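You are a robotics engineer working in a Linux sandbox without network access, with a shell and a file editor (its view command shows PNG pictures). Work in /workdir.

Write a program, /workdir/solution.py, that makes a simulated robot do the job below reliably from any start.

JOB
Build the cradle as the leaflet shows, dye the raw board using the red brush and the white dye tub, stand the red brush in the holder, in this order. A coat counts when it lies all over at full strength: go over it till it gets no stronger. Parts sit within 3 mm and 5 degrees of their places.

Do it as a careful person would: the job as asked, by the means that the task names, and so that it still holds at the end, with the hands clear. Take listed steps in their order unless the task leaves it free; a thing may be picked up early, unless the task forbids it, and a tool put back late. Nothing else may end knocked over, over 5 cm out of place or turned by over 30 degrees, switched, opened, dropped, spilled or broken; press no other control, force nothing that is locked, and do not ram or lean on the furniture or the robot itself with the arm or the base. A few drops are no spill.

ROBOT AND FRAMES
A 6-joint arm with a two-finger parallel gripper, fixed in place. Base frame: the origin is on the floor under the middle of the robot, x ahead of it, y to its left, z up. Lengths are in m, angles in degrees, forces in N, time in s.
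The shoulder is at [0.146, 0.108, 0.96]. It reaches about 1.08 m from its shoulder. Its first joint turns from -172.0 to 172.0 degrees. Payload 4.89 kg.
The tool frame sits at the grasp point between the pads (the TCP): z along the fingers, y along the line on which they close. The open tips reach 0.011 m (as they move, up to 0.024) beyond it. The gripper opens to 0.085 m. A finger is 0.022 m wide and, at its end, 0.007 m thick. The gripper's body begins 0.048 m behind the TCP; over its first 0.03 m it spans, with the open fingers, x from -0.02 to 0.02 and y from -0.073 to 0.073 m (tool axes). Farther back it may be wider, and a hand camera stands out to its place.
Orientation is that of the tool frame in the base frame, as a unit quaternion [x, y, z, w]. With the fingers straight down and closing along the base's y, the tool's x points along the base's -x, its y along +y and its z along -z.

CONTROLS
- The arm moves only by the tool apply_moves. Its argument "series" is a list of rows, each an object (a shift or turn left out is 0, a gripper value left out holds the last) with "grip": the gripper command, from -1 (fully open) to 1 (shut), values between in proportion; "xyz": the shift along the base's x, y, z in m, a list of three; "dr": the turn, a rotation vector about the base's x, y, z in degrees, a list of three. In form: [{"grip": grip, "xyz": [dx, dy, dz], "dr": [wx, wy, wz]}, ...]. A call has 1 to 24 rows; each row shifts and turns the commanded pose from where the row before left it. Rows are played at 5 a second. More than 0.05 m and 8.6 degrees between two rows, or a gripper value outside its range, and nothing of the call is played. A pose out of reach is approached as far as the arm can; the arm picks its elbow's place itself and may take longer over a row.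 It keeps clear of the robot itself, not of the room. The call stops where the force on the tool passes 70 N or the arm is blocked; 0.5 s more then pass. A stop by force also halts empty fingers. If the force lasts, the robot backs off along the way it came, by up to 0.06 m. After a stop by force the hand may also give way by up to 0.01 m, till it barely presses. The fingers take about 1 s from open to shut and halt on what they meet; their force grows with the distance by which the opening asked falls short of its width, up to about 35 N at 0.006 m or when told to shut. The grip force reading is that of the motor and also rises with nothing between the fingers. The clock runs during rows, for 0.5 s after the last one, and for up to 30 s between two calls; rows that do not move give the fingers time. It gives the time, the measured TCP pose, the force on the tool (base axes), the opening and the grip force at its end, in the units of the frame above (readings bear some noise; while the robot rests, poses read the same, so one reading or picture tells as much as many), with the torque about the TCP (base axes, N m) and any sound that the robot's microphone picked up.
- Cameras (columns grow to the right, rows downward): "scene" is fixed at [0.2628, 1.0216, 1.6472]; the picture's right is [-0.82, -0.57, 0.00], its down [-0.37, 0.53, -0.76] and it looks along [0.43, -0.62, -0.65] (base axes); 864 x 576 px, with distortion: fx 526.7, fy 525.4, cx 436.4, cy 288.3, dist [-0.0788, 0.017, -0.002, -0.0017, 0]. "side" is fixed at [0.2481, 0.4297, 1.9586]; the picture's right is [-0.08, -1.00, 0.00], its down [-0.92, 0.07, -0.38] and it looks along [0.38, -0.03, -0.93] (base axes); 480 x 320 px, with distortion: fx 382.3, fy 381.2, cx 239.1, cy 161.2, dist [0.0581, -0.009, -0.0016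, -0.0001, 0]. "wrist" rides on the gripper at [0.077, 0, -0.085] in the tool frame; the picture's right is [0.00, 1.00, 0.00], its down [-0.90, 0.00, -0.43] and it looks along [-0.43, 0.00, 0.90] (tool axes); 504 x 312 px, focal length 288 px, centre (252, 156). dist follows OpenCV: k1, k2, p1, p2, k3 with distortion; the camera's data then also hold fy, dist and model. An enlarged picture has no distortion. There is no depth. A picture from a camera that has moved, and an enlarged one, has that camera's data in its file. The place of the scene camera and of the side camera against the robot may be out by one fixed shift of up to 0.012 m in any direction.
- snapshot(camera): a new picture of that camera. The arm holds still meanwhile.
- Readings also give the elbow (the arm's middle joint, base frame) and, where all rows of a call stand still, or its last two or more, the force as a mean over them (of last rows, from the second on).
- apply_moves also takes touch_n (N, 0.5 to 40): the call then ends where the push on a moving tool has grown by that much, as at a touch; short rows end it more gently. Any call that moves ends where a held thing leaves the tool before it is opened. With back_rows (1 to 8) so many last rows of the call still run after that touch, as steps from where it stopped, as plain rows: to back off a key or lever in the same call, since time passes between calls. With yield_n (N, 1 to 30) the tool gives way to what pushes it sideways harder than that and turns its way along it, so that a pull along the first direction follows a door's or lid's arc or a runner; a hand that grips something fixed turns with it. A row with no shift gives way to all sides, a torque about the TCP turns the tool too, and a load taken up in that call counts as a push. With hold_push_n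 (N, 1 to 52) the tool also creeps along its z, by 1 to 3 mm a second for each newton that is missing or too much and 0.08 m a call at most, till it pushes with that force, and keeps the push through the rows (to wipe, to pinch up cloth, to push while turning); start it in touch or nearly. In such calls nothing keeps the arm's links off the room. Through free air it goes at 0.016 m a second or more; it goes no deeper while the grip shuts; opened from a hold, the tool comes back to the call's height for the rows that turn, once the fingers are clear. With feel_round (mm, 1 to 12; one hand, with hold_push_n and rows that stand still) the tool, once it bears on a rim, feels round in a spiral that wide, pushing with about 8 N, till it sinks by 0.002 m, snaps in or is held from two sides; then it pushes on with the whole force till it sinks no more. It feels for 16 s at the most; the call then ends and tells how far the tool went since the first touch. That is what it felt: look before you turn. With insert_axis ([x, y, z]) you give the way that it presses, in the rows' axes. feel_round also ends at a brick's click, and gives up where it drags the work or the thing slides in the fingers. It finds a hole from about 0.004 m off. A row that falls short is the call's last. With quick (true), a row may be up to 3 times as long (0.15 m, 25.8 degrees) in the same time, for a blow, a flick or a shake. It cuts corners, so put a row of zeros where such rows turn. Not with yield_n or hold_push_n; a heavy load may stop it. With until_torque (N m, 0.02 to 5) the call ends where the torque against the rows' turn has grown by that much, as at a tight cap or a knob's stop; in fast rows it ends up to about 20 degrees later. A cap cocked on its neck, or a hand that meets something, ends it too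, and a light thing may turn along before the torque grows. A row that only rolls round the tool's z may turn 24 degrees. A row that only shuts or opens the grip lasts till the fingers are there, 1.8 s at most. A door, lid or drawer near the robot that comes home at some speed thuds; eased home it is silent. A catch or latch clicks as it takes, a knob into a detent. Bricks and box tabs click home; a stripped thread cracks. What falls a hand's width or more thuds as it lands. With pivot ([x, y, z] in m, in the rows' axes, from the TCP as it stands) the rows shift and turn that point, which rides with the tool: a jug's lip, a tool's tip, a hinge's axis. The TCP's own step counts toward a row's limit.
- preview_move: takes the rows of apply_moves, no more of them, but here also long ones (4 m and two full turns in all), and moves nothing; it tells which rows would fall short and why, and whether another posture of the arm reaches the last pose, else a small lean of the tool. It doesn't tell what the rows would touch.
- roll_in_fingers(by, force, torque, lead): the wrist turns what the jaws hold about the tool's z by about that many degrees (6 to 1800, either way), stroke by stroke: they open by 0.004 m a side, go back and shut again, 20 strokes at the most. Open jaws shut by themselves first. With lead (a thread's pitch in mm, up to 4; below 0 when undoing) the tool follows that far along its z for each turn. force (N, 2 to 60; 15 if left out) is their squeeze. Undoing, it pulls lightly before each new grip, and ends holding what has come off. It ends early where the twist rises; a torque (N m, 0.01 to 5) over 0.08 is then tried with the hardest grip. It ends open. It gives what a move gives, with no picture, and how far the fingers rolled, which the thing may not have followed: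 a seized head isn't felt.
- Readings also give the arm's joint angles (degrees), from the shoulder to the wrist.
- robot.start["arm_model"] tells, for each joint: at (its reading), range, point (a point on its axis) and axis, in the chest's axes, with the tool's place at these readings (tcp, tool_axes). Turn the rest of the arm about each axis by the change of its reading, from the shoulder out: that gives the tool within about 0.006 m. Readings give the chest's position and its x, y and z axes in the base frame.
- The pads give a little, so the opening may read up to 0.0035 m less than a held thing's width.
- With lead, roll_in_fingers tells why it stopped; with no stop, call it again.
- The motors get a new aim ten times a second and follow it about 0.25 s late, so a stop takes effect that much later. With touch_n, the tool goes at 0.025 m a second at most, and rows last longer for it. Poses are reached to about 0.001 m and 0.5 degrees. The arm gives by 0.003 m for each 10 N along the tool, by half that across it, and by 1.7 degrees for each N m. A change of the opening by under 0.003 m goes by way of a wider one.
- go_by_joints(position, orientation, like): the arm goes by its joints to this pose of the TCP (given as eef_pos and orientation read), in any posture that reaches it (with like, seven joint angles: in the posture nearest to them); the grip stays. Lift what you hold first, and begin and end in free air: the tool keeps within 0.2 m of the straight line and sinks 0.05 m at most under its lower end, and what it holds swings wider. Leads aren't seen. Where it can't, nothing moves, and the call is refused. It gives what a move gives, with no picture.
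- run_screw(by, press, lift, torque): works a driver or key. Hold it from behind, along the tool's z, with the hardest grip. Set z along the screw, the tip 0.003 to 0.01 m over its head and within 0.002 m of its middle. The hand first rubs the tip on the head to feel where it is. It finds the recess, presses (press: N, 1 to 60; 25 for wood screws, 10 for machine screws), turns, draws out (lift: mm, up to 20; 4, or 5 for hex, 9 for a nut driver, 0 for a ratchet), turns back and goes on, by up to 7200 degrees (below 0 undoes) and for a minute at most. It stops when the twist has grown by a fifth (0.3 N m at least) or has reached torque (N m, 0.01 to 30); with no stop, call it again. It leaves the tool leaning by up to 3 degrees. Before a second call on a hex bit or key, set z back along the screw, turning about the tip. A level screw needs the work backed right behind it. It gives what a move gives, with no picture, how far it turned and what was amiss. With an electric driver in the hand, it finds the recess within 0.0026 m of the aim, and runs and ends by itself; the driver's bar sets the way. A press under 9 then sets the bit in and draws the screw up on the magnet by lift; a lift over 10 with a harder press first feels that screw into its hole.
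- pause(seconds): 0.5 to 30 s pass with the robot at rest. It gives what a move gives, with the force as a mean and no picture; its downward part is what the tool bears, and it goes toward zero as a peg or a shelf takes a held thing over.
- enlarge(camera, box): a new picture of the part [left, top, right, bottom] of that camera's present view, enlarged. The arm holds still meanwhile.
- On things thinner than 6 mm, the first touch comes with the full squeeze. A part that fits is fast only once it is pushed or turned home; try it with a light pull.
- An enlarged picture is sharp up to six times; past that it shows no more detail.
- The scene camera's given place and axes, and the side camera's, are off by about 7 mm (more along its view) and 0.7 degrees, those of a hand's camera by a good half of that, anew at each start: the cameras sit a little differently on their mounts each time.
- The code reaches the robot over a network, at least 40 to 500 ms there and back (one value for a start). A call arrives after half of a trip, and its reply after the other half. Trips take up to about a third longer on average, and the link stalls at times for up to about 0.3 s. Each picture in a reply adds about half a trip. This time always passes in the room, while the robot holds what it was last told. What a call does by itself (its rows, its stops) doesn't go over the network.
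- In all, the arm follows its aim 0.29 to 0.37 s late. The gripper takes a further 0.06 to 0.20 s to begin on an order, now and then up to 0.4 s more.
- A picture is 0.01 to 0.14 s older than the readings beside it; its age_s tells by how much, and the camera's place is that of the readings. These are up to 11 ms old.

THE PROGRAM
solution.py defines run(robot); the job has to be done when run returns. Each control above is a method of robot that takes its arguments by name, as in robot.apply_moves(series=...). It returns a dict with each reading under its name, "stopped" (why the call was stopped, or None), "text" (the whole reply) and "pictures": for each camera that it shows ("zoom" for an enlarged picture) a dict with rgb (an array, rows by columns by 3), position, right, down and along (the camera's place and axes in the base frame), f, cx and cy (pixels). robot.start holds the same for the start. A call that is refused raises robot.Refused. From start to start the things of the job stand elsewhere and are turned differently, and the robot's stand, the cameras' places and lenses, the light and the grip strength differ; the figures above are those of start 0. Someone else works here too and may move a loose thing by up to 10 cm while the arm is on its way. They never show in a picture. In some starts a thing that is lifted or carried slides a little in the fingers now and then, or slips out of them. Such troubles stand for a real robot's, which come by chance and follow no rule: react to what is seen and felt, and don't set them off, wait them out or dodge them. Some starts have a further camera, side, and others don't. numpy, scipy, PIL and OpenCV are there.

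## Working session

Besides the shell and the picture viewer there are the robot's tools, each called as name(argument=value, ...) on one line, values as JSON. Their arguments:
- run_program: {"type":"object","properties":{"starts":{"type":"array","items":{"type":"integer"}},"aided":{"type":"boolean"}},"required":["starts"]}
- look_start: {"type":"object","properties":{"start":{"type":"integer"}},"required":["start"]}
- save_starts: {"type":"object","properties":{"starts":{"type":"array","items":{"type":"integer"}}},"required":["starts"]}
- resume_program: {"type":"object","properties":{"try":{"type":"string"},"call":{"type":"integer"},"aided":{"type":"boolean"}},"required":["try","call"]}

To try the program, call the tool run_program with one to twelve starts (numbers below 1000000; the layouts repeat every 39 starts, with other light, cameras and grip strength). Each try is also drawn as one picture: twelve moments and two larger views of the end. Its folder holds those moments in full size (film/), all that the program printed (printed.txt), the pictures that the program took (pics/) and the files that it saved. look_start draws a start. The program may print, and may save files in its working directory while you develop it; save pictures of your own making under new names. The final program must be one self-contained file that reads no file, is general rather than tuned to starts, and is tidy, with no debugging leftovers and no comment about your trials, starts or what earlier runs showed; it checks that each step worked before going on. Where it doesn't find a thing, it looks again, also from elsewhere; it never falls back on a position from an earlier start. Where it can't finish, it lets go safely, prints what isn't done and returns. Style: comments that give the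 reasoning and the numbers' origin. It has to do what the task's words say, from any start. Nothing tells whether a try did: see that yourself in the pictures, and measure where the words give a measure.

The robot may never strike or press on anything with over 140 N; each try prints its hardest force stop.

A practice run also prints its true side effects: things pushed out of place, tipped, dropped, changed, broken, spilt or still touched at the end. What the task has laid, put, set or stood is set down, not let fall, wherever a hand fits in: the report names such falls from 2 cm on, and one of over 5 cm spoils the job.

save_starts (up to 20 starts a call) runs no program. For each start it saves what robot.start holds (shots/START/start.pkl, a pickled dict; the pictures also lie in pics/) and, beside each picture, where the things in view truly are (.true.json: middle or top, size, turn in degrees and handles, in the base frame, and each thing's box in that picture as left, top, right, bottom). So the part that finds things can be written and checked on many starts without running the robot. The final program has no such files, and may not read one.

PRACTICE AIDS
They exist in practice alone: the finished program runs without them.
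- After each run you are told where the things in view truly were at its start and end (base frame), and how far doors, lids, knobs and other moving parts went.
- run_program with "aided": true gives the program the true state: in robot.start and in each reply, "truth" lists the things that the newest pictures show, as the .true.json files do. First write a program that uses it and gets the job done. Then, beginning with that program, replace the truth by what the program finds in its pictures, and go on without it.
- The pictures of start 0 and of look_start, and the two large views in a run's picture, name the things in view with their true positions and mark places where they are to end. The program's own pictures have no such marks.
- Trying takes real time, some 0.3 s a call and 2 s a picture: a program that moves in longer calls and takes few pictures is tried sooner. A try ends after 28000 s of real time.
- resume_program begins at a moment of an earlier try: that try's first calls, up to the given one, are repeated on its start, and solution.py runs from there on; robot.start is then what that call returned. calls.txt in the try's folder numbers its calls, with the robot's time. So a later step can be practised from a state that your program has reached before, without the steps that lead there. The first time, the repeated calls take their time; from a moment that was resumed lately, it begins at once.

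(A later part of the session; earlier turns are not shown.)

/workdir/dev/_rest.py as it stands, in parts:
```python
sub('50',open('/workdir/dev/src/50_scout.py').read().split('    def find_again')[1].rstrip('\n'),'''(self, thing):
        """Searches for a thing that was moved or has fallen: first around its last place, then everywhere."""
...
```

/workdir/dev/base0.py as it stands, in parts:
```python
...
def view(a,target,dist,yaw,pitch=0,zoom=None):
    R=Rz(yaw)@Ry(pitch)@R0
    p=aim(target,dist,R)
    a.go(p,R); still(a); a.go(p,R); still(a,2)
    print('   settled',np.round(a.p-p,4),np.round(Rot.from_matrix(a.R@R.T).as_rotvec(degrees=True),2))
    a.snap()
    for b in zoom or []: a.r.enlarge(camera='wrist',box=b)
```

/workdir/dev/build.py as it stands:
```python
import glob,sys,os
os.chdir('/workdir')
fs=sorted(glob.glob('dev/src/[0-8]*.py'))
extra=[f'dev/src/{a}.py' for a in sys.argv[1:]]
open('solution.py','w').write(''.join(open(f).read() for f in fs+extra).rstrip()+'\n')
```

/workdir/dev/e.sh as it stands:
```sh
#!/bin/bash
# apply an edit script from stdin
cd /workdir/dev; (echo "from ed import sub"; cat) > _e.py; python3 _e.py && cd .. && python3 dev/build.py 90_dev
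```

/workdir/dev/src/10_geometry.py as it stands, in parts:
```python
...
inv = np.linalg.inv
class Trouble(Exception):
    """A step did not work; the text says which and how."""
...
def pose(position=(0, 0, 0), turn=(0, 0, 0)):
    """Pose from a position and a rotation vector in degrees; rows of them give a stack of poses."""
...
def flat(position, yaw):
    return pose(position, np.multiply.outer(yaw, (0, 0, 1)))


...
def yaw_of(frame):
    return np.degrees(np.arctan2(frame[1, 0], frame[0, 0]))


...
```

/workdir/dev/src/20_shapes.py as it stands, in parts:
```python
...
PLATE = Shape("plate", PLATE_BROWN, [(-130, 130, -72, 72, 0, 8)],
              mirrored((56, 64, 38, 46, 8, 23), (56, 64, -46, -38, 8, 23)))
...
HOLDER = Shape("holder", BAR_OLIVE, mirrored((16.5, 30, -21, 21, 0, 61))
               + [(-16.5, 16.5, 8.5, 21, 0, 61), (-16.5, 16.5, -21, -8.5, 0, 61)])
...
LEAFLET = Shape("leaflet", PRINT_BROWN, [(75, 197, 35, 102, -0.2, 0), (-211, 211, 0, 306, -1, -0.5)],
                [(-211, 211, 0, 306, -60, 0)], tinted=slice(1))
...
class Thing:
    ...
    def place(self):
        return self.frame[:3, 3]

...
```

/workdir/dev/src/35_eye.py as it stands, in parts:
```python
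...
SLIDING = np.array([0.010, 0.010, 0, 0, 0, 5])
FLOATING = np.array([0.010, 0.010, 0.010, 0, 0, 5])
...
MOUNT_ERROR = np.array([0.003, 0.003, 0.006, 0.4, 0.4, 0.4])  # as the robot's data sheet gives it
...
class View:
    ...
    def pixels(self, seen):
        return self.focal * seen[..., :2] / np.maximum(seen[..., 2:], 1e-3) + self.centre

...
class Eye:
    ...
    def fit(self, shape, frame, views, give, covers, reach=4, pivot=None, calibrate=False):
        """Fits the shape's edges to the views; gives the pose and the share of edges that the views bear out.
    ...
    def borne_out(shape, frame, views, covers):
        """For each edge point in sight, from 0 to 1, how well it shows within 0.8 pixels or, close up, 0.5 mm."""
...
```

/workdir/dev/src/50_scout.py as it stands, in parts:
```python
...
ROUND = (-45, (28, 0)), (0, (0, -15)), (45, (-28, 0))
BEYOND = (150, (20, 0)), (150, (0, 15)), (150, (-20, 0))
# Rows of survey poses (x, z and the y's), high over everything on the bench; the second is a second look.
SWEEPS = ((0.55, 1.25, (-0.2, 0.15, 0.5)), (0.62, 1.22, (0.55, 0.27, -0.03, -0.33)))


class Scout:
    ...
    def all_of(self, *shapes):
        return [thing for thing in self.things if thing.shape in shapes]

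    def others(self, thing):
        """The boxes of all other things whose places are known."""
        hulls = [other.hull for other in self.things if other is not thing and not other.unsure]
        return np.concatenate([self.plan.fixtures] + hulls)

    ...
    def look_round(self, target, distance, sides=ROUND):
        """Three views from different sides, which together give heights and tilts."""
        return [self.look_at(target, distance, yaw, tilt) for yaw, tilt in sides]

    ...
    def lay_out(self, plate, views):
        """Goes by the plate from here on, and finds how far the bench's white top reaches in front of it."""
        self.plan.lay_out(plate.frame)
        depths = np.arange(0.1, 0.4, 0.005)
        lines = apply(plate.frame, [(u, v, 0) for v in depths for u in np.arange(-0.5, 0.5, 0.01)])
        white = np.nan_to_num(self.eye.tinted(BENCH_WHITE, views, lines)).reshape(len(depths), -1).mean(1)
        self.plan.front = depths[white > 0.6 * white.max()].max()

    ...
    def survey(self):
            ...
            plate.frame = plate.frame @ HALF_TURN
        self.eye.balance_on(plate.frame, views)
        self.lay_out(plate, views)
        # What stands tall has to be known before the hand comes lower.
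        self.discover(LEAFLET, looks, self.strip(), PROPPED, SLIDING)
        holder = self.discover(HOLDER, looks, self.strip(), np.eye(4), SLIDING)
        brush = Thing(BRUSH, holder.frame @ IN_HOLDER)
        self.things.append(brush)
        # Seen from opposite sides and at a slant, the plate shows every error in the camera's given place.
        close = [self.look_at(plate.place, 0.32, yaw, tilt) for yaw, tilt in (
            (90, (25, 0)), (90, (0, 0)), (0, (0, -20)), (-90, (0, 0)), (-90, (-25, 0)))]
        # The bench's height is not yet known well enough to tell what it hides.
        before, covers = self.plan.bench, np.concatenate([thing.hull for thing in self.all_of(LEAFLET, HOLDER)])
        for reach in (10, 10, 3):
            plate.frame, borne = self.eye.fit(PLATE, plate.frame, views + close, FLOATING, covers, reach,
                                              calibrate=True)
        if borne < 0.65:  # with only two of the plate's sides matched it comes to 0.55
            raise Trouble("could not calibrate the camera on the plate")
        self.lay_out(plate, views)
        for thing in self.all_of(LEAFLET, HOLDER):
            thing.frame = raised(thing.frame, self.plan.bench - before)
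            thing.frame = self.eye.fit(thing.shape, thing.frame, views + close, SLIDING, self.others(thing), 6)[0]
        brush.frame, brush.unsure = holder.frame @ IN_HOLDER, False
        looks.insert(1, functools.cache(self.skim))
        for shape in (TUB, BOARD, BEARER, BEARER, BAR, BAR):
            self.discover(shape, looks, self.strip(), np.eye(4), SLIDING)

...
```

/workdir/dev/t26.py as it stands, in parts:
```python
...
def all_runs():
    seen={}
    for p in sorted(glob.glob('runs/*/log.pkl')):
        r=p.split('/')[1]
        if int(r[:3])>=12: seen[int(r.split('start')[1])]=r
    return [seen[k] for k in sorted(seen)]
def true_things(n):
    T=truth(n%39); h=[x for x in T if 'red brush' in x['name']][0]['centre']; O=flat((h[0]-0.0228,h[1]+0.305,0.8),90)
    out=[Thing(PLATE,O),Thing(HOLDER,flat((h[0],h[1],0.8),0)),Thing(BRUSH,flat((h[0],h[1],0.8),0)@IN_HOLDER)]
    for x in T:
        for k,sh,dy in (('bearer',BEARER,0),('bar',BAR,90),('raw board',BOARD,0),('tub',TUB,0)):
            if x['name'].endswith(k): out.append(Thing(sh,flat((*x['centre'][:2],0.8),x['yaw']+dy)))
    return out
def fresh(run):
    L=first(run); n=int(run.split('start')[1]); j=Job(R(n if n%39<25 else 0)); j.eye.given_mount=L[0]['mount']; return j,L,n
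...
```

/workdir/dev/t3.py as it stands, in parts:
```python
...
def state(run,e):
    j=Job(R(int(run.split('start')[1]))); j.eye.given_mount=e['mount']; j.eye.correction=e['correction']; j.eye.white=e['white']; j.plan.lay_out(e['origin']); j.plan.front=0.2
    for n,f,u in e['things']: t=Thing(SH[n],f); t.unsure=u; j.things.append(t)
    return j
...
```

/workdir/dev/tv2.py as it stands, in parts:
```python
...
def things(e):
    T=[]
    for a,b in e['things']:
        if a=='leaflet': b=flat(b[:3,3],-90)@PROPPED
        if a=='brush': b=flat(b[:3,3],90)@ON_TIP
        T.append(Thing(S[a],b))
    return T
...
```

View /workdir/dev/s.png

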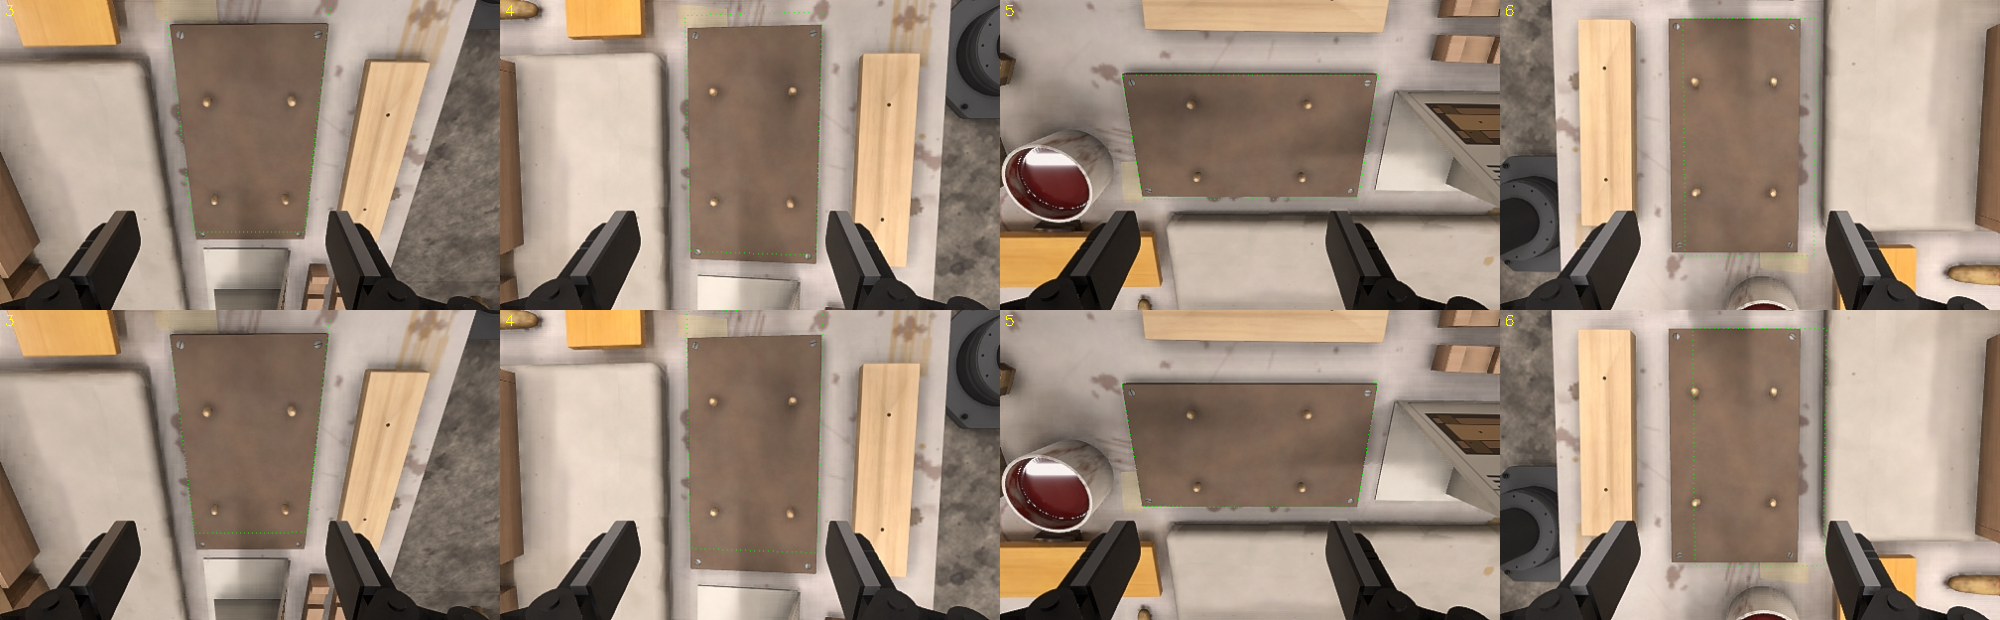

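```bash
cd /workdir && cat > dev/t42.py <<'EOF'
# calibration under synthetic mount errors
import sys; sys.path[:0]=['.','dev']
from t26 import *
rng=np.random.default_rng(int(sys.argv[1])); K=float(sys.argv[2])
runs=[r for r in all_runs() if int(r[:3])>=30]
rng.shuffle(runs)
SCH=[(10,10,3),(20,10,3),(30,10,3),(40,20,10,3),(60,30,10,3)]
for run in runs[:int(sys.argv[3])]:
    j,L,n=fresh(run)
    if [e['tag'] for e in L[:8]]!=['sweep']*3+['survey']*5: continue
    j=state(run,L[7]); V=[view(j,x) for x in L[:8]]
    plate=j.things[0]; covers=np.concatenate([t.hull for t in j.all_of(LEAFLET,HOLDER)]); f=plate.frame
    for reach in (30,20,10,3): f,b=j.eye.fit(PLATE,f,V,FLOATING,covers,reach,calibrate=True)
    true=f; C=j.eye.correction; G=[v.given@C for v in V]
    per=[j.eye.borne_out(PLATE,f,[v],covers).mean() for v in V[3:]]
    s=f'{n} b{b:.2f} min{min(per):.2f} e{np.linalg.norm(f[:3,3]-true_things(n)[0].place)*1000:.1f}'
    for k in range(2):
        d=rng.normal(size=6)*MOUNT_ERROR*K
        for v,g in zip(V,G): v.given=g@pose(d[:3],d[3:])
        j.eye.correction=np.eye(4); f0=V[1].given@inv(G[1])@true; f0=flat(f0[:3,3],yaw_of(f0))
        for reach in (6,3): f0,_=j.eye.fit(PLATE,f0,V[:3],FLOATING,covers[:0],reach)
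        s+=f' | {np.linalg.norm((f0-true)[:2,3])*1000:3.0f}mm'
        for sch in SCH:
            j.eye.correction=np.eye(4); f=f0
            for reach in sch: f,b=j.eye.fit(PLATE,f,V,FLOATING,covers,reach,calibrate=True)
            err=np.linalg.norm((f-true)[:3,3])*1000
            s+=' ok' if err<1 else f' X{b:.2f}/{min(j.eye.borne_out(PLATE,f,[v],covers).mean() for v in V[3:]):.2f}'
    print(s,flush=True)
EOF
export OMP_NUM_THREADS=1 OPENBLAS_NUM_THREADS=1
(timeout 500 python3 dev/t42.py 1 2 30 > dev/o1.txt 2>&1 &) ; timeout 500 python3 dev/t42.py 2 3 30 > dev/o2.txt 2>&1; sleep 5; cat dev/o1.txt dev/o2.txt
```

```text
81 b0.91 min0.88 e1.5 |  10mm ok ok ok ok ok |  16mm X0.67/0.36 ok ok ok ok
436 b0.96 min0.95 e1.0 |  15mm ok ok ok ok ok |  16mm ok ok ok ok ok
282 b0.94 min0.95 e1.3 |  13mm ok ok ok ok ok |  18mm X0.69/0.30 ok ok ok ok
79 b0.92 min0.92 e1.0 |  11mm ok ok ok ok ok |  26mm X0.60/0.19 ok ok ok ok
480 b0.91 min0.94 e1.0 |   9mm ok ok ok ok ok |  20mm X0.54/0.11 ok ok ok ok
8 b0.92 min0.92 e0.6 |   8mm ok ok ok ok ok |  11mm ok ok ok ok ok
442 b0.94 min0.95 e0.9 |  31mm X0.60/0.20 X0.58/0.15 X0.57/0.14 ok ok |  10mm ok ok ok ok ok
482 b0.93 min0.95 e1.4 |  10mm ok ok ok ok ok |   9mm ok ok ok ok ok
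453 b0.94 min0.95 e0.9 |  14mm ok ok ok ok ok |  17mm ok ok ok ok ok
80 b0.93 min0.95 e1.2 |  17mm ok ok ok ok ok |   6mm ok ok ok ok ok
87 b0.90 min0.95 e1.2 |   6mm ok ok ok ok ok |  24mm X0.60/0.16 ok ok ok ok
431 b0.93 min0.96 e1.4 |  15mm ok ok ok ok ok |  16mm ok ok ok ok ok
476 b0.95 min0.95 e0.9 |  25mm X0.61/0.23 X0.48/0.15 ok ok ok |  31mm X0.53/0.11 X0.55/0.26 ok ok ok
474 b0.94 min0.94 e1.0 |  16mm X0.54/0.15 ok ok ok ok |  16mm ok ok ok ok ok
368 b0.93 min0.96 e0.9 |   6mm ok ok ok ok ok |   2mm ok ok ok ok ok
485 b0.93 min0.93 e1.6 |  25mm X0.72/0.34 ok ok ok ok |  11mm ok ok ok ok ok
91 b0.92 min0.93 e0.7 |  32mm X0.47/0.11 X0.46/0.15 ok ok ok |   5mm ok ok ok ok ok
330 b0.95 min0.93 e1.6 |   6mm ok ok ok ok ok |  12mm ok ok ok ok ok
5 b0.90 min0.93 e1.5 |  19mm X0.60/0.25 ok ok ok ok |  17mm X0.57/0.27 ok ok ok ok
448 b0.95 min0.93 e1.6 |  11mm ok ok ok ok ok |  10mm ok ok ok ok ok
211 b0.94 min0.93 e0.6 |   8mm ok ok ok ok ok |  13mm ok ok ok ok ok
249 b0.89 min0.93 e1.6 |  11mm ok ok ok ok ok |  17mm X0.67/0.28 ok ok ok ok
177 b0.91 min0.94 e0.9 |  11mm ok ok ok ok ok |   4mm ok ok ok ok ok
283 b0.95 min0.95 e0.9 |   9mm ok ok ok ok ok |  14mm ok ok ok ok ok
357 b0.91 min0.93 e1.0 |  12mm ok ok ok ok ok |  12mm ok ok ok ok ok
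452 b0.94 min0.94 e0.2 |  23mm X0.68/0.18 ok ok ok ok |  12mm ok ok ok ok ok
95 b0.94 min0.93 e1.1 |  21mm X0.66/0.22 ok ok ok ok |  22mm X0.64/0.22 ok ok ok ok
433 b0.93 min0.94 e1.1 |  27mm X0.66/0.23 X0.70/0.21 ok ok ok |  18mm X0.74/0.22 ok ok ok ok
78 b0.93 min0.95 e0.9 |   8mm ok ok ok ok ok |  12mm ok ok ok ok ok
218 b0.95 min0.94 e1.5 |  11mm ok ok ok ok ok |  22mm X0.67/0.09 ok ok ok ok
78 b0.93 min0.95 e0.9 |  22mm X0.57/0.23 X0.55/0.24 ok ok ok |  29mm X0.57/0.13 X0.52/0.15 ok ok ok
218 b0.95 min0.94 e1.5 |  27mm X0.67/0.23 ok ok ok ok |  37mm X0.45/0.09 ok ok ok ok
480 b0.91 min0.94 e1.0 |  21mm ok ok ok ok ok |  21mm X0.63/0.24 ok ok ok ok
440 b0.94 min0.93 e0.8 |  10mm ok ok ok ok ok |  10mm ok ok ok ok ok
86 b0.93 min0.96 e1.7 |  28mm X0.49/0.18 X0.69/0.29 ok ok ok |  38mm X0.58/0.21 X0.58/0.21 ok ok ok
452 b0.94 min0.94 e0.2 |   4mm ok ok ok ok ok |  13mm ok ok ok ok ok
294 b0.93 min0.94 e1.2 |  22mm X0.47/0.17 ok ok ok ok |  23mm X0.45/0.17 X0.59/0.31 ok ok ok
478 b0.95 min0.95 e1.1 |   7mm ok ok ok ok ok |  23mm X0.71/0.30 ok ok ok ok
290 b0.95 min0.91 e0.7 |  13mm ok ok ok ok ok |  17mm X0.55/0.24 ok ok ok ok
357 b0.91 min0.93 e1.0 |   8mm X0.73/0.39 ok ok ok ok |   9mm ok ok ok ok ok
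7 b0.96 min0.94 e1.4 |  22mm X0.65/0.26 ok ok ok ok |  16mm ok ok ok ok ok
249 b0.89 min0.93 e1.6 |  28mm X0.42/0.08 ok ok ok ok |  30mm X0.64/0.29 X0.64/0.29 ok ok ok
10 b0.91 min0.92 e1.6 |  32mm X0.64/0.26 X0.64/0.26 ok ok ok |  40mm X0.41/0.10 X0.64/0.32 ok ok ok
473 b0.93 min0.91 e0.9 |   4mm ok ok ok ok ok |  40mm X0.51/0.09 X0.67/0.24 ok ok ok
83 b0.95 min0.94 e0.9 |  43mm X0.64/0.12 X0.76/0.41 ok ok ok |   9mm ok ok ok ok ok
97 b0.96 min0.94 e0.6 |  18mm ok ok ok ok ok |  20mm ok ok ok ok ok
282 b0.94 min0.95 e1.3 |  10mm ok ok ok ok ok |  44mm X0.40/0.07 X0.45/0.06 X0.47/0.06 ok ok
237 b0.95 min0.96 e1.1 |  32mm X0.65/0.32 X0.65/0.33 ok ok ok |  24mm X0.61/0.19 ok ok ok ok
448 b0.95 min0.93 e1.6 |   8mm ok ok ok ok ok |  22mm X0.54/0.19 ok ok ok ok
330 b0.95 min0.93 e1.6 |  40mm X0.63/0.15 X0.63/0.15 ok ok ok |  41mm X0.61/0.29 X0.69/0.29 ok ok ok
283 b0.95 min0.95 e0.9 |  33mm X0.48/0.12 X0.53/0.22 ok ok ok |  37mm X0.66/0.20 X0.65/0.27 ok ok ok
23 b0.92 min0.91 e1.5 |   6mm ok ok ok ok ok |  26mm ok ok ok ok ok
483 b0.95 min0.95 e1.2 |  19mm X0.71/0.17 ok ok ok ok |   2mm ok ok ok ok ok
88 b0.95 min0.95 e1.1 |  15mm X0.47/0.29 ok ok ok ok |  23mm X0.48/0.23 ok ok ok ok
449 b0.91 min0.93 e1.2 |   9mm ok ok ok ok ok |  13mm ok ok ok ok ok
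8 b0.92 min0.92 e0.6 |   6mm ok ok ok ok ok |  12mm ok ok ok ok ok
92 b0.91 min0.92 e1.3 |  39mm X0.50/0.12 X0.48/0.14 ok ok ok |  20mm X0.62/0.23 ok ok ok ok
445 b0.94 min0.92 e1.2 |  31mm X0.64/0.23 X0.65/0.21 ok ok ok |   7mm ok ok ok ok ok
18 b0.95 min0.93 e1.1 |  24mm X0.55/0.26 ok ok ok ok |  31mm X0.57/0.17 X0.64/0.47 ok ok ok
1004 b0.93 min0.94 e1.6 |  40mm X0.52/0.22 X0.67/0.26 ok ok ok |  19mm X0.64/0.23 ok ok ok ok
```

```bash
cd /workdir && dev/e.sh <<'EOF'
sub('50', '''        for reach in (10, 10, 3):
            plate.frame, borne = self.eye.fit(PLATE, plate.frame, views + close, FLOATING, covers, reach,
                                              calibrate=True)
        if borne < 0.65:  # with only two of the plate's sides matched it comes to 0.55
            raise Trouble("could not calibrate the camera on the plate")
''', '''        self.calibrate(plate, views + close, covers)
''')
sub('50', '''    def survey(self):
''', '''    def calibrate(self, plate, views, covers):
        """Fits the plate's pose and the camera's place on the hand together, till every view agrees."""
        # From the opposite side an error shows doubled: 10 mm and 1 degree then make some 30 pixels.
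        for reach in (60, 30, 10, 3):
            plate.frame = self.eye.fit(PLATE, plate.frame, views, FLOATING, covers, reach, calibrate=True)[0]
        for view in views:
            borne = self.eye.borne_out(PLATE, plate.frame, [view], covers)
            if len(borne) > 100 and borne.mean() < 0.5:  # the whole outline has 160 points
                raise Trouble("could not calibrate the camera on the plate")

    def survey(self):
''')
EOF
cat dev/src/70_job.py dev/src/80_run.py; cat dev/src/97_first.py
```

```text
# ---------------------------------------------------------------- the job
# The cradle as the leaflet shows it, in the plate's frame (x along it, y toward the robot): the bearers on
# the dowels, the bars in their notches with both rows of four nails toward -x, the board on the nails.
SEATS = ((BEARER, flat((0, -0.042, 0.009), 0)), (BEARER, flat((0, 0.042, 0.009), 0)),
         (BAR, flat((0.095, 0, 0.020), -90)), (BAR, flat((-0.095, 0, 0.020), -90)),
         (BOARD, flat((0, 0, 0.056), 0)))
LANES = (-0.014, 0.014)  # the brush is 26 mm wide and the board 56 mm
STROKE_END = 0.103  # the 10 mm thick tip stays on the board, whose ends are at 112 mm
DIPPED = 0.014  # the tip's height in the tub: the dye stands 38 mm high, so it wets 24 of the bristles' 38 mm
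BRUSH_PUSH = 3  # N: enough to lay dye on, too little to drag or tip the board on its nails
# The coat is read as log(G / B), since red clips in a bright picture, in 8 patches a lane of 9 points each.
# The brush hides the very middle.
PATCHES = MM * np.array([[(x + dx, np.sign(lane) * y, 16) for dx in (-5, 0, 5) for y in (12, 16, 20)]
                         for lane in LANES for x in (-99, -74, -49, -24, 24, 49, 74, 99)])
DYED, NO_STRONGER = 0.10, 0.03  # a full coat adds about 0.3 to the raw wood's reading, which repeats within 0.015
MOST_ROUNDS, MOST_STEPS = 7, 100  # without setbacks it takes 2 rounds and 9 steps
MOST_SETBACKS = 14  # at any one stage of the work


class Job(Handler):
    def __init__(self, robot):
        super().__init__(robot)
        self.coated = False
        self.shades = []  # the board's patches: raw, and then after each round

    def goals(self, shape, seat):
        goal = self.plan.origin @ seat
        return [goal] if shape is BAR else [goal, goal @ HALF_TURN]

    def occupant(self, shape, seat):
        """The part that is in that seat, with some margin against the 3 mm and 5 degrees allowed."""
        for part, goal in itertools.product(self.all_of(shape), self.goals(shape, seat)):
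            off = inv(goal) @ part.frame
            if np.linalg.norm(off[:2, 3]) < 0.0024 and abs(off[2, 3]) < 0.003 and np.linalg.norm(turn_of(off)) < 2.5:
                return part
        return None

    def open_seat(self):
        return next((seat for seat in SEATS if not self.occupant(*seat)), None)

    def brush_stands(self):
        """Whether the brush's tip is on the floor of the holder's slot, with the handle up."""
        brush = inv(self.all_of(HOLDER)[0].frame) @ self.all_of(BRUSH)[0].frame
        return not self.held and brush[2, 0] > 0.97 and (abs(apply(brush, TIP)) < (0.012, 0.008, 0.012)).all()

    def build(self, shape, seat):
        """Fills a seat, after clearing away any part that lies in the way from above."""
        settled = [self.occupant(*other) for other in itertools.takewhile(lambda other: other[1] is not seat, SEATS)]
        settled += [self.occupant(*other) for other in SEATS if other[0] is shape]
        loose = [part for part in self.all_of(*PARTS) if part not in settled]
        goals = self.goals(shape, seat)
        shaft = np.concatenate([raised(goals[0], up) @ shape.hull for up in (0, 0.02, 0.04)])
        in_the_way = [part for part in loose if gaps(part.hull, shaft).min() < 0.003]
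        in_the_way.sort(key=lambda part: -highest(part.hull))
        tops = [self.top_of(part) for part in in_the_way[:1] or loose if part.shape is shape or in_the_way]
        fitting = [part for part in tops if part.shape is shape]
        if fitting:
            return self.bring(fitting, goals)
        grasps = self.plan.ways_to_take(tops[0], tops[0].frame)
        if not grasps:
            return self.make_room(tops[0])
        self.take(tops[0], grasps[0])
        self.set_aside()

    def stand_brush(self):
        holder, brush = self.all_of(HOLDER)[0], self.all_of(BRUSH)[0]
        goals = [holder.frame @ turn @ IN_HOLDER for turn in (np.eye(4), HALF_TURN)]
        if not self.held:
            return self.bring([brush], goals)
        self.deliver(min(goals, key=lambda goal: np.linalg.norm(turn_of(inv(goal) @ brush.frame))))

    def upright_at(self, point):
        """The brush's pose with its tip at that point and its breadth across the board."""
        brush, yaw = self.all_of(BRUSH)[0], yaw_of(self.plan.origin)
        options = [flat(point, yaw + turn) @ ON_TIP for turn in (0, 180)]
        return max(options, key=lambda frame: frame[:3, 1] @ brush.frame[:3, 1])

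    def take_brush(self):
        brush, tub, holder = (self.all_of(shape)[0] for shape in (BRUSH, TUB, HOLDER))
        board = self.occupant(*SEATS[-1])
        self.locate(tub, [self.look_at(tub.centre, 0.27, 0)])
        views = self.look_round(holder.place + (0, 0, 0.08), 0.25)
        frame, borne = self.eye.fit(HOLDER, holder.frame, views, SLIDING, self.others(holder), 6)
        if borne > HOLDER.enough:  # it is screwed down, so these close views can only make its place more exact
            holder.frame = frame
        self.locate(brush, views, LEANING)
        stroke_ends = apply(board.frame, [(x, y, BOARD.size[2]) for x in (-STROKE_END, STROKE_END) for y in LANES])
        points = [*stroke_ends, tub.place + (0, 0, DIPPED)]
        ways = [grasp for grasp in self.plan.ways_to_take(brush, brush.frame, rolled=False) if grasp.width < 0.015]
        grasp = self.plan.best_for(brush, ways, [self.upright_at(point) for point in points])
        if grasp.frame is None:
            raise Trouble("found no grasp of the brush that reaches tub and board")
        self.take(brush, grasp)

    def dip(self):
        """Dips the bristles, and lets them drain over the dye so that they do not drip on the way."""
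        arm, tub = self.arm, self.all_of(TUB)[0]

        def tool(height):
            return self.upright_at(tub.place + (0, 0, height)) @ self.grasp

        self.travel(tool(0.08))
        self.locate(tub, [self.measure_hold()])
        arm.settle(tool(0.08), 0.003)
        touched = arm.creep(tool(DIPPED), 0.035, touch=3)
        arm.play([{}] * 5)
        arm.straight(tool(0.05), 0.01)
        arm.play([{}] * 24)
        arm.straight(tool(0.085), 0.01)
        if touched:
            tub.unsure = True
            raise Trouble("the brush met something in the tub")

    def paint(self, board, lane):
        """Four strokes along one half of the board, beginning and ending in its middle."""
        arm = self.arm

        def tool(x, height):
            return self.upright_at(apply(board.frame, (x, lane, BOARD.size[2] + height))) @ self.grasp

        self.travel(tool(0, 0.02))
        self.measure_hold()
        free = arm.force[2]
        arm.settle(tool(0, 0.004), MM)
        for _ in range(20):
            if arm.force[2] - free > 1.5:
                break
            arm.straight(tool(0, arm.tool[2, 3] - tool(0, 0)[2, 3] - MM))
        else:
            raise Trouble("the brush did not reach the board")
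        # Each stroke goes in three parts, so that the drift is made good before the board's end.
        for x in np.array([0.7, 1, 0, -0.7, -1, 0, 0.7, 1, 0, -0.7, -1, 0]) * STROKE_END:
            aim = tool(x, 0)
            aim[2, 3] = arm.tool[2, 3]
            arm.straight(aim, 0.012, hold_push_n=BRUSH_PUSH, insert_axis=[0, 0, -1])
        arm.straight(raised(arm.tool, 0.02), 0.01)

    def measure_coat(self, board):
        """Reads the board's patches, seen past the brush while that is held low over the plate's front."""
        points = apply(board.frame, PATCHES.reshape(-1, 3))

        def off_centre(tool):
            seen = apply(inv(tool @ self.eye.mount), points)
            return abs(seen[:, :2] / seen[:, 2:] / (0.8, 0.45)).max()  # 1 is near the picture's border

        tools = [self.upright_at(apply(self.plan.origin, (0, y, z))) @ self.grasp
                 for z in (0.092, 0.12) for y in (0.03, 0.045, 0.06, 0.08)]
        self.travel(min(tools, key=lambda tool: max(off_centre(tool), 1)))
        view = self.measure_hold()
        self.confirm(board, [view], 0.2 * SLIDING)
        colour = sample(view.colour, view.project(points))
        colour[blocked(view.camera[:3, 3], points, swollen(self.held.hull, 0.002))] = np.nan
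        return np.ma.masked_invalid(colour[:, 1]).reshape(len(PATCHES), -1).mean(1)

    def dye(self):
        """One more round over the whole board; the coat is done when a round has made it no stronger."""
        if not self.held:
            self.take_brush()
        board = self.occupant(*SEATS[-1])
        if not self.shades:
            self.shades.append(self.measure_coat(board))
        for lane in LANES:
            self.dip()
            self.paint(board, lane)
        self.shades.append(self.measure_coat(board))
        raw, (before, now) = self.shades[0], self.shades[-2:]
        self.coated = bool((now - before).max() < NO_STRONGER and (now - raw).min() > DYED)

    def recover(self, first_try):
        """Gets back to an empty hand in free air after a step went wrong."""
        arm, part = self.arm, self.held
        if part and not arm.holding:  # it fell, shortly before the arm stopped
            part.frame, part.unsure, part.fell, self.held = arm.tool @ inv(self.grasp), True, True, None
            back = arm.last[:3, 3] - arm.tool[:3, 3]
            part.frame = pose(back * min(0.5, 0.07 / (np.linalg.norm(back) + MM))) @ part.frame
        if self.held:
            if lowest(arm.tool @ inv(self.grasp) @ part.shape.hull) < self.plan.bench + 0.08:
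                arm.straight(raised(arm.tool, 0.02), touch_n=15)
            return self.stand_brush() if part.shape is BRUSH and first_try else self.set_aside()
        if arm.opening < 0.075:
            arm.grip(arm.opening + PLAY if arm.opening > 0.005 else 0.02)
        rise = np.clip(self.plan.bench + 0.2 - arm.tool[2, 3], 0, 0.08)  # the brush in its holder is 0.17 m high
        arm.straight(raised(arm.tool, rise), touch_n=15)
        arm.grip(WIDE_OPEN)

    def step(self):
        """Does the next thing that the state of the work calls for; returns whether all is done."""
        unsure = [thing for thing in self.things if thing.unsure]
        seat = self.open_seat()
        dyeing = not self.coated and len(self.shades) <= MOST_ROUNDS
        if self.held and self.held.shape is not BRUSH:
            self.set_aside()
        elif self.held and (unsure or seat or not dyeing):
            self.stand_brush()
        elif unsure:
            self.find_again(unsure[0])
        elif not self.held and not self.brush_stands():
            self.stand_brush()
        elif seat:
            self.coated = False  # a last round follows any work on the cradle, which keeps the order of the steps
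            self.build(*seat)
        elif dyeing:
            self.dye()
        elif self.all_of(BRUSH)[0].fell:  # it is to be stood in the holder, not to have dropped in
            self.stand_brush()
        else:
            return self.inspect()
        return False

    def inspect(self):
        """A last look at the board; what lies under it is held in place by dowels and notches."""
        board = self.occupant(*SEATS[-1])
        self.locate(board, [self.look_at(board.centre, 0.28, yaw) for yaw in (0, -60)])
        return not self.open_seat() and not any(thing.unsure for thing in self.things)

    def work(self):
        """Works till the job is done or no headway is made; returns what is left undone."""
        self.survey()
        farthest, setbacks = 0, 0
        for _ in range(MOST_STEPS):
            reached = sum(self.occupant(*seat) is not None for seat in SEATS) + len(self.shades)
            if reached > farthest:
                farthest, setbacks = reached, 0
            try:
                if self.step():
                    break
            except Trouble as trouble:
                print(f"Setback: {trouble}")
                setbacks += 1
                for attempt in range(3):
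                    try:
                        self.recover(attempt == 0)
                        break
                    except Trouble as further:
                        print(f"Setback: {further}")
                if setbacks > MOST_SETBACKS:
                    break
        checks = [(self.open_seat(), "the cradle is not complete"),
                  (not self.coated, "the coat is not known to be at full strength"),
                  (not self.brush_stands(), "the brush is not in the holder")]
        checks += [(thing.unsure, f"the {thing.shape.name} was lost from sight") for thing in self.things]
        return [text for undone, text in checks if undone]

    def withdraw(self):
        """Lets go of whatever is still held, resting on what is under it, and takes the hand up and away."""
        if self.held:
            self.give_up_hold()
        x, z, _ = SWEEPS[0]
        self.go_aloft(x, 0.1, z)


def run(robot):
    job = Job(robot)
    try:
        undone = job.work()
    except Exception as error:  # whatever has happened, the hand still has to let go and get clear
        undone = [f"stopped early: {error}"]
    try:
        job.withdraw()
    except (Trouble, robot.Refused) as trouble:
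        undone.append(f"the hand may not be clear: {trouble}")
    print("Not done: " + "; ".join(undone) if undone else "Done: cradle built, board dyed, brush in its holder.")




def run(robot):
    arm=Arm(robot); print(robot.start['eef_pos'],robot.start['joint angles'])
    end=pose((0.55,-0.2,1.25),(0,-15,0))@DOWN
    st=[arm.tool]+arm.line(arm.tool,end)
    rows=[{"xyz": (b[:3, 3] - a[:3, 3]).tolist(), "dr": turn_of(b @ inv(a)).tolist()} for a, b in zip(st, st[1:])]
    print(robot.preview_move(series=rows)['text'][:900])
    arm.follow(st[1:]+[end]); print({k:v for k,v in arm.reading.items() if k not in('pictures',)})
    mid=pose((0.55,arm.tool[1,3],1.25))@DOWN
    arm.straight(mid); print(arm.reading['text'][:300])
    arm.straight(end); print(arm.reading['text'][:300])
```

```bash
cd /workdir && python3 - <<'EOF'
import re
p='dev/src/50_scout.py'; s=open(p).read()
a=s.index('    def calibrate(self'); b=s.index('    def survey(self):')
s=s[:a]+'''    def calibrate(self, plate, views):
        """Fits the plate's pose and the camera's place on the hand together; gives the close views taken for it."""
        # The bench's height is not yet known well enough to tell what it hides.
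        covers = np.concatenate([thing.hull for thing in self.all_of(LEAFLET, HOLDER)])
        for distance in (0.32, 0.37):
            close = self.look_round(plate.place, distance, OPPOSITE)
            self.eye.correction, frame = np.eye(4), plate.frame
            # From the opposite side an error shows doubled: 10 mm and 1 degree then make some 30 pixels.
            for reach in (60, 30, 10, 3):
                frame = self.eye.fit(PLATE, frame, views + close, FLOATING, covers, reach, calibrate=True)[0]
            # A view in which only two of the plate's sides match bears out half of its edges.
            if all(self.eye.borne_out(PLATE, frame, [view], covers).mean() > 0.6 for view in close):
                plate.frame = frame
                return close
        raise Trouble("could not calibrate the camera on the plate")

'''+s[b:]
a=s.index('        # Seen from opposite sides and at a slant'); b=s.index('        brush.frame, brush.unsure = holder.frame')
s=s[:a]+'''        before = plate.place
        close = self.calibrate(plate, views)
        self.lay_out(plate, views)
        for thing in self.all_of(LEAFLET, HOLDER):  # these were seen as far off as the plate was
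            thing.frame = pose(plate.place - before) @ thing.frame
            thing.frame = self.eye.fit(thing.shape, thing.frame, views + close, SLIDING, self.others(thing), 6)[0]
'''+s[b:]
s=s.replace('''BEYOND = (150, (20, 0)), (150, (0, 15)), (150, (-20, 0))
''','''BEYOND = (150, (20, 0)), (150, (0, 15)), (150, (-20, 0))
# Seen from opposite sides and at a slant, a thing shows every error in the camera's given place.
OPPOSITE = (90, (25, 0)), (90, (0, 0)), (0, (0, -20)), (-90, (0, 0)), (-90, (-25, 0))
''')
s=s.replace('"""Three views from different sides, which together','"""Views from different sides, which together')
open(p,'w').write(s)
EOF
python3 dev/build.py 90_dev; sed -n '/def survey/,/def sighted/p' dev/src/50_scout.py
cat > dev/t43.py <<'EOF'
# whole surveys replayed under synthetic mount errors
import sys; sys.path[:0]=['.','dev']
from t26 import *
import io,contextlib
rng=np.random.default_rng(int(sys.argv[1])); K=float(sys.argv[2])
runs=[r for r in all_runs() if int(r[:3])>=30]; rng.shuffle(runs)
def replay(run,d):
    j,L,n=fresh(run)
    def pv(e):
        v=view(j,e); v.given=v.given@pose(d[:3],d[3:]); return v
    sw=[e for e in L if e['tag']=='sweep']; cl=[e for e in L if e['tag'] in('survey','calibrate')]*2
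    j.sweep=lambda x,z,pl:[pv(e) for e in sw[:3]]; j.look_at=lambda *a:pv(cl.pop(0)); j.go_aloft=lambda *a:None; j.skim=lambda:[pv(e) for e in sw[:3]]; s=''
    try:
        with contextlib.redirect_stdout(io.StringIO()): j.survey()
    except Trouble as e: s=' !'+str(e)
    T=true_things(n)
    return f"{n} d {(d[:3]*1000).round()} front {j.plan.front:.3f} "+' '.join(f"{t.shape.name[:4]} {min(np.linalg.norm(t.centre-x.centre) for x in T if x.shape is t.shape)*1000:.1f}" if t.shape is not LEAFLET else str((t.place[:2]*1000).round()) for t in j.things)+s
for run in runs[:int(sys.argv[3])]:
    print(replay(run,rng.normal(size=6)*MOUNT_ERROR*K),flush=True)
EOF
export OMP_NUM_THREADS=1 OPENBLAS_NUM_THREADS=1
(timeout 560 python3 dev/t43.py 1 1.5 16 > dev/o1.txt 2>&1 &) ; timeout 560 python3 dev/t43.py 2 2 16 > dev/o2.txt 2>&1; sleep 5; cat dev/o1.txt dev/o2.txt
```

```text
    def survey(self):
        """Finds everything, and on the way the camera's true place on the hand."""
        x, z, _ = SWEEPS[0]
        self.go_aloft(x, self.arm.tool[1, 3], z)  # outward first: close to the shoulder, the robot is in its own way
        views = self.sweep(*SWEEPS[0])
        # Further looks are taken only when a thing is missed.
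        looks = [lambda: views, functools.cache(lambda: views + self.sweep(*SWEEPS[1]))]
        self.eye.balance(views)
        plate = self.discover(PLATE, looks, boxes((400, 1100, -500, 900, 720, 900))[0], np.eye(4), FLOATING)
        if plate.frame[0, 1] > 0:
            plate.frame = plate.frame @ HALF_TURN
        self.eye.balance_on(plate.frame, views)
        self.lay_out(plate, views)
        # What stands tall has to be known before the hand comes lower.
        self.discover(LEAFLET, looks, self.strip(), PROPPED, SLIDING)
        holder = self.discover(HOLDER, looks, self.strip(), np.eye(4), SLIDING)
        brush = Thing(BRUSH, holder.frame @ IN_HOLDER)
        self.things.append(brush)
        before = plate.place
        close = self.calibrate(plate, views)
        self.lay_out(plate, views)
        for thing in self.all_of(LEAFLET, HOLDER):  # these were seen as far off as the plate was
            thing.frame = pose(plate.place - before) @ thing.frame
            thing.frame = self.eye.fit(thing.shape, thing.frame, views + close, SLIDING, self.others(thing), 6)[0]
        brush.frame, brush.unsure = holder.frame @ IN_HOLDER, False
        looks.insert(1, functools.cache(self.skim))
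        for shape in (TUB, BOARD, BEARER, BEARER, BAR, BAR):
            self.discover(shape, looks, self.strip(), np.eye(4), SLIDING)

    def sighted(self, thing, views, give):
81 d [ 4.  1. -7.] front 0.185 plat 1.5 [719. 600.] hold 1.3 red  1.5 whit 2.0 boar 1.2 bear 1.9 bear 1.4 nail 1.6 nail 1.3
436 d [-5.  4. -0.] front 0.205 plat 1.0 [870. 552.] hold 0.8 red  0.7 whit 0.7 boar 1.2 bear 1.3 bear 0.9 nail 1.2 nail 0.7
282 d [  1.  -4. -10.] front 0.200 plat 1.3 [750. 611.] hold 1.2 red  1.2 whit 2.5 boar 1.2 bear 1.1 bear 1.6 nail 1.2 nail 1.7
79 d [ 3. -7.  2.] front 0.185 plat 1.0 [699. 558.] hold 1.1 red  1.1 whit 1.6 boar 1.1 bear 1.0 bear 1.1 nail 1.5 nail 1.5
480 d [3. 1. 8.] front 0.205 plat 1.0 [870. 551.] hold 1.0 red  1.0 whit 2.4 boar 1.2 bear 1.5 bear 0.8 nail 1.1 nail 0.6
8 d [-2.  3.  2.] front 0.205 plat 0.6 [770. 502.] hold 0.7 red  0.6 whit 1.9 boar 1.0 bear 0.3 bear 0.9 nail 0.7 nail 1.0
442 d [ 3. -3. -0.] front 0.205 plat 0.9 [805. 508.] hold 1.0 red  0.9 whit 2.1 boar 1.1 bear 0.7 bear 1.1 nail 0.8 nail 1.5
482 d [ 1. -0. -2.] front 0.205 plat 1.4 [805. 659.] hold 1.5 red  1.5 whit 2.3 boar 1.2 bear 1.6 bear 1.5 nail 1.5 nail 1.0
453 d [ 0. -6.  3.] front 0.205 plat 0.9 [821. 551.] hold 0.9 red  1.0 whit 1.1 boar 0.6 bear 0.6 bear 0.7 nail 1.3 nail 1.0
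80 d [3. 5. 3.] front 0.205 plat 1.2 [819. 601.] hold 1.5 red  1.5 whit 2.0 boar 0.9 bear 1.1 bear 1.4 nail 0.9 nail 1.5
87 d [-1. -3.  1.] front 0.205 plat 1.2 [749. 611.] hold 0.6 red  0.5 whit 2.7 boar 0.9 bear 1.6 bear 1.1 nail 1.2 nail 0.9
78 d [ 6. 14.  3.] front 0.180 plat 0.9 [719. 651.] hold 0.8 red  0.8 whit 1.0 boar 0.8 bear 0.9 bear 0.7 nail 1.1 nail 0.7
218 d [-1. -1. -1.] front 0.205 plat 51.2 [884. 643.] !did not find the holder
480 d [-15.   7.   1.] front 0.205 plat 1.0 [870. 551.] hold 0.9 red  0.9 whit 2.4 boar 1.2 bear 1.5 bear 0.8 nail 1.1 nail 0.6
440 d [  3.  -0. -15.] front 0.205 plat 0.8 [820. 651.] hold 0.8 red  0.7 whit 1.2 boar 0.5 bear 0.7 bear 1.2 nail 1.1 nail 1.0
86 d [ 2. -2. -8.] front 0.000  !did not find the plate
452 d [-1. -5.  2.] front 0.000  !did not find the plate
294 d [ -4.   1. -10.] front 0.195 plat 1.2 [713. 647.] hold 1.3 red  1.2 whit 2.1 boar 1.2 bear 0.9 bear 1.4 nail 1.4 nail 1.1
478 d [ -4.  -4. -10.] front 0.205 plat 1.1 [806. 500.] hold 0.8 red  1.0 whit 1.1 boar 0.6 bear 1.0 bear 0.8 nail 1.1 nail 1.2
290 d [ 5.  4. 29.] front 0.205 plat 0.7 [774. 650.] hold 0.6 red  0.8 whit 0.9 boar 0.7 bear 1.0 bear 0.7 nail 0.6 nail 0.5
357 d [ -6.   6. -11.] front 0.000  !did not find the plate
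7 d [-1. -6. 20.] front 0.205 plat 1.4 [870. 552.] hold 1.4 red  1.2 whit 1.6 boar 1.2 bear 1.3 bear 1.1 nail 1.6 nail 1.2
249 d [-0. -1.  9.] front 0.205 plat 1.6 [820. 552.] hold 0.9 red  0.9 whit 3.3 boar 1.6 bear 1.1 bear 1.5 nail 1.5 nail 0.9
10 d [-3. -8. -7.] front 0.000  !did not find the plate
473 d [-5.  3. -5.] front 0.205 plat 0.9 [806. 496.] hold 0.7 red  0.9 whit 2.3 boar 0.7 bear 1.3 bear 0.8 nail 0.9 nail 1.3
83 d [-6. -5.  2.] front 0.000  !did not find the plate
97 d [ 4. -5. 21.] front 0.000  !did not find the plate
```

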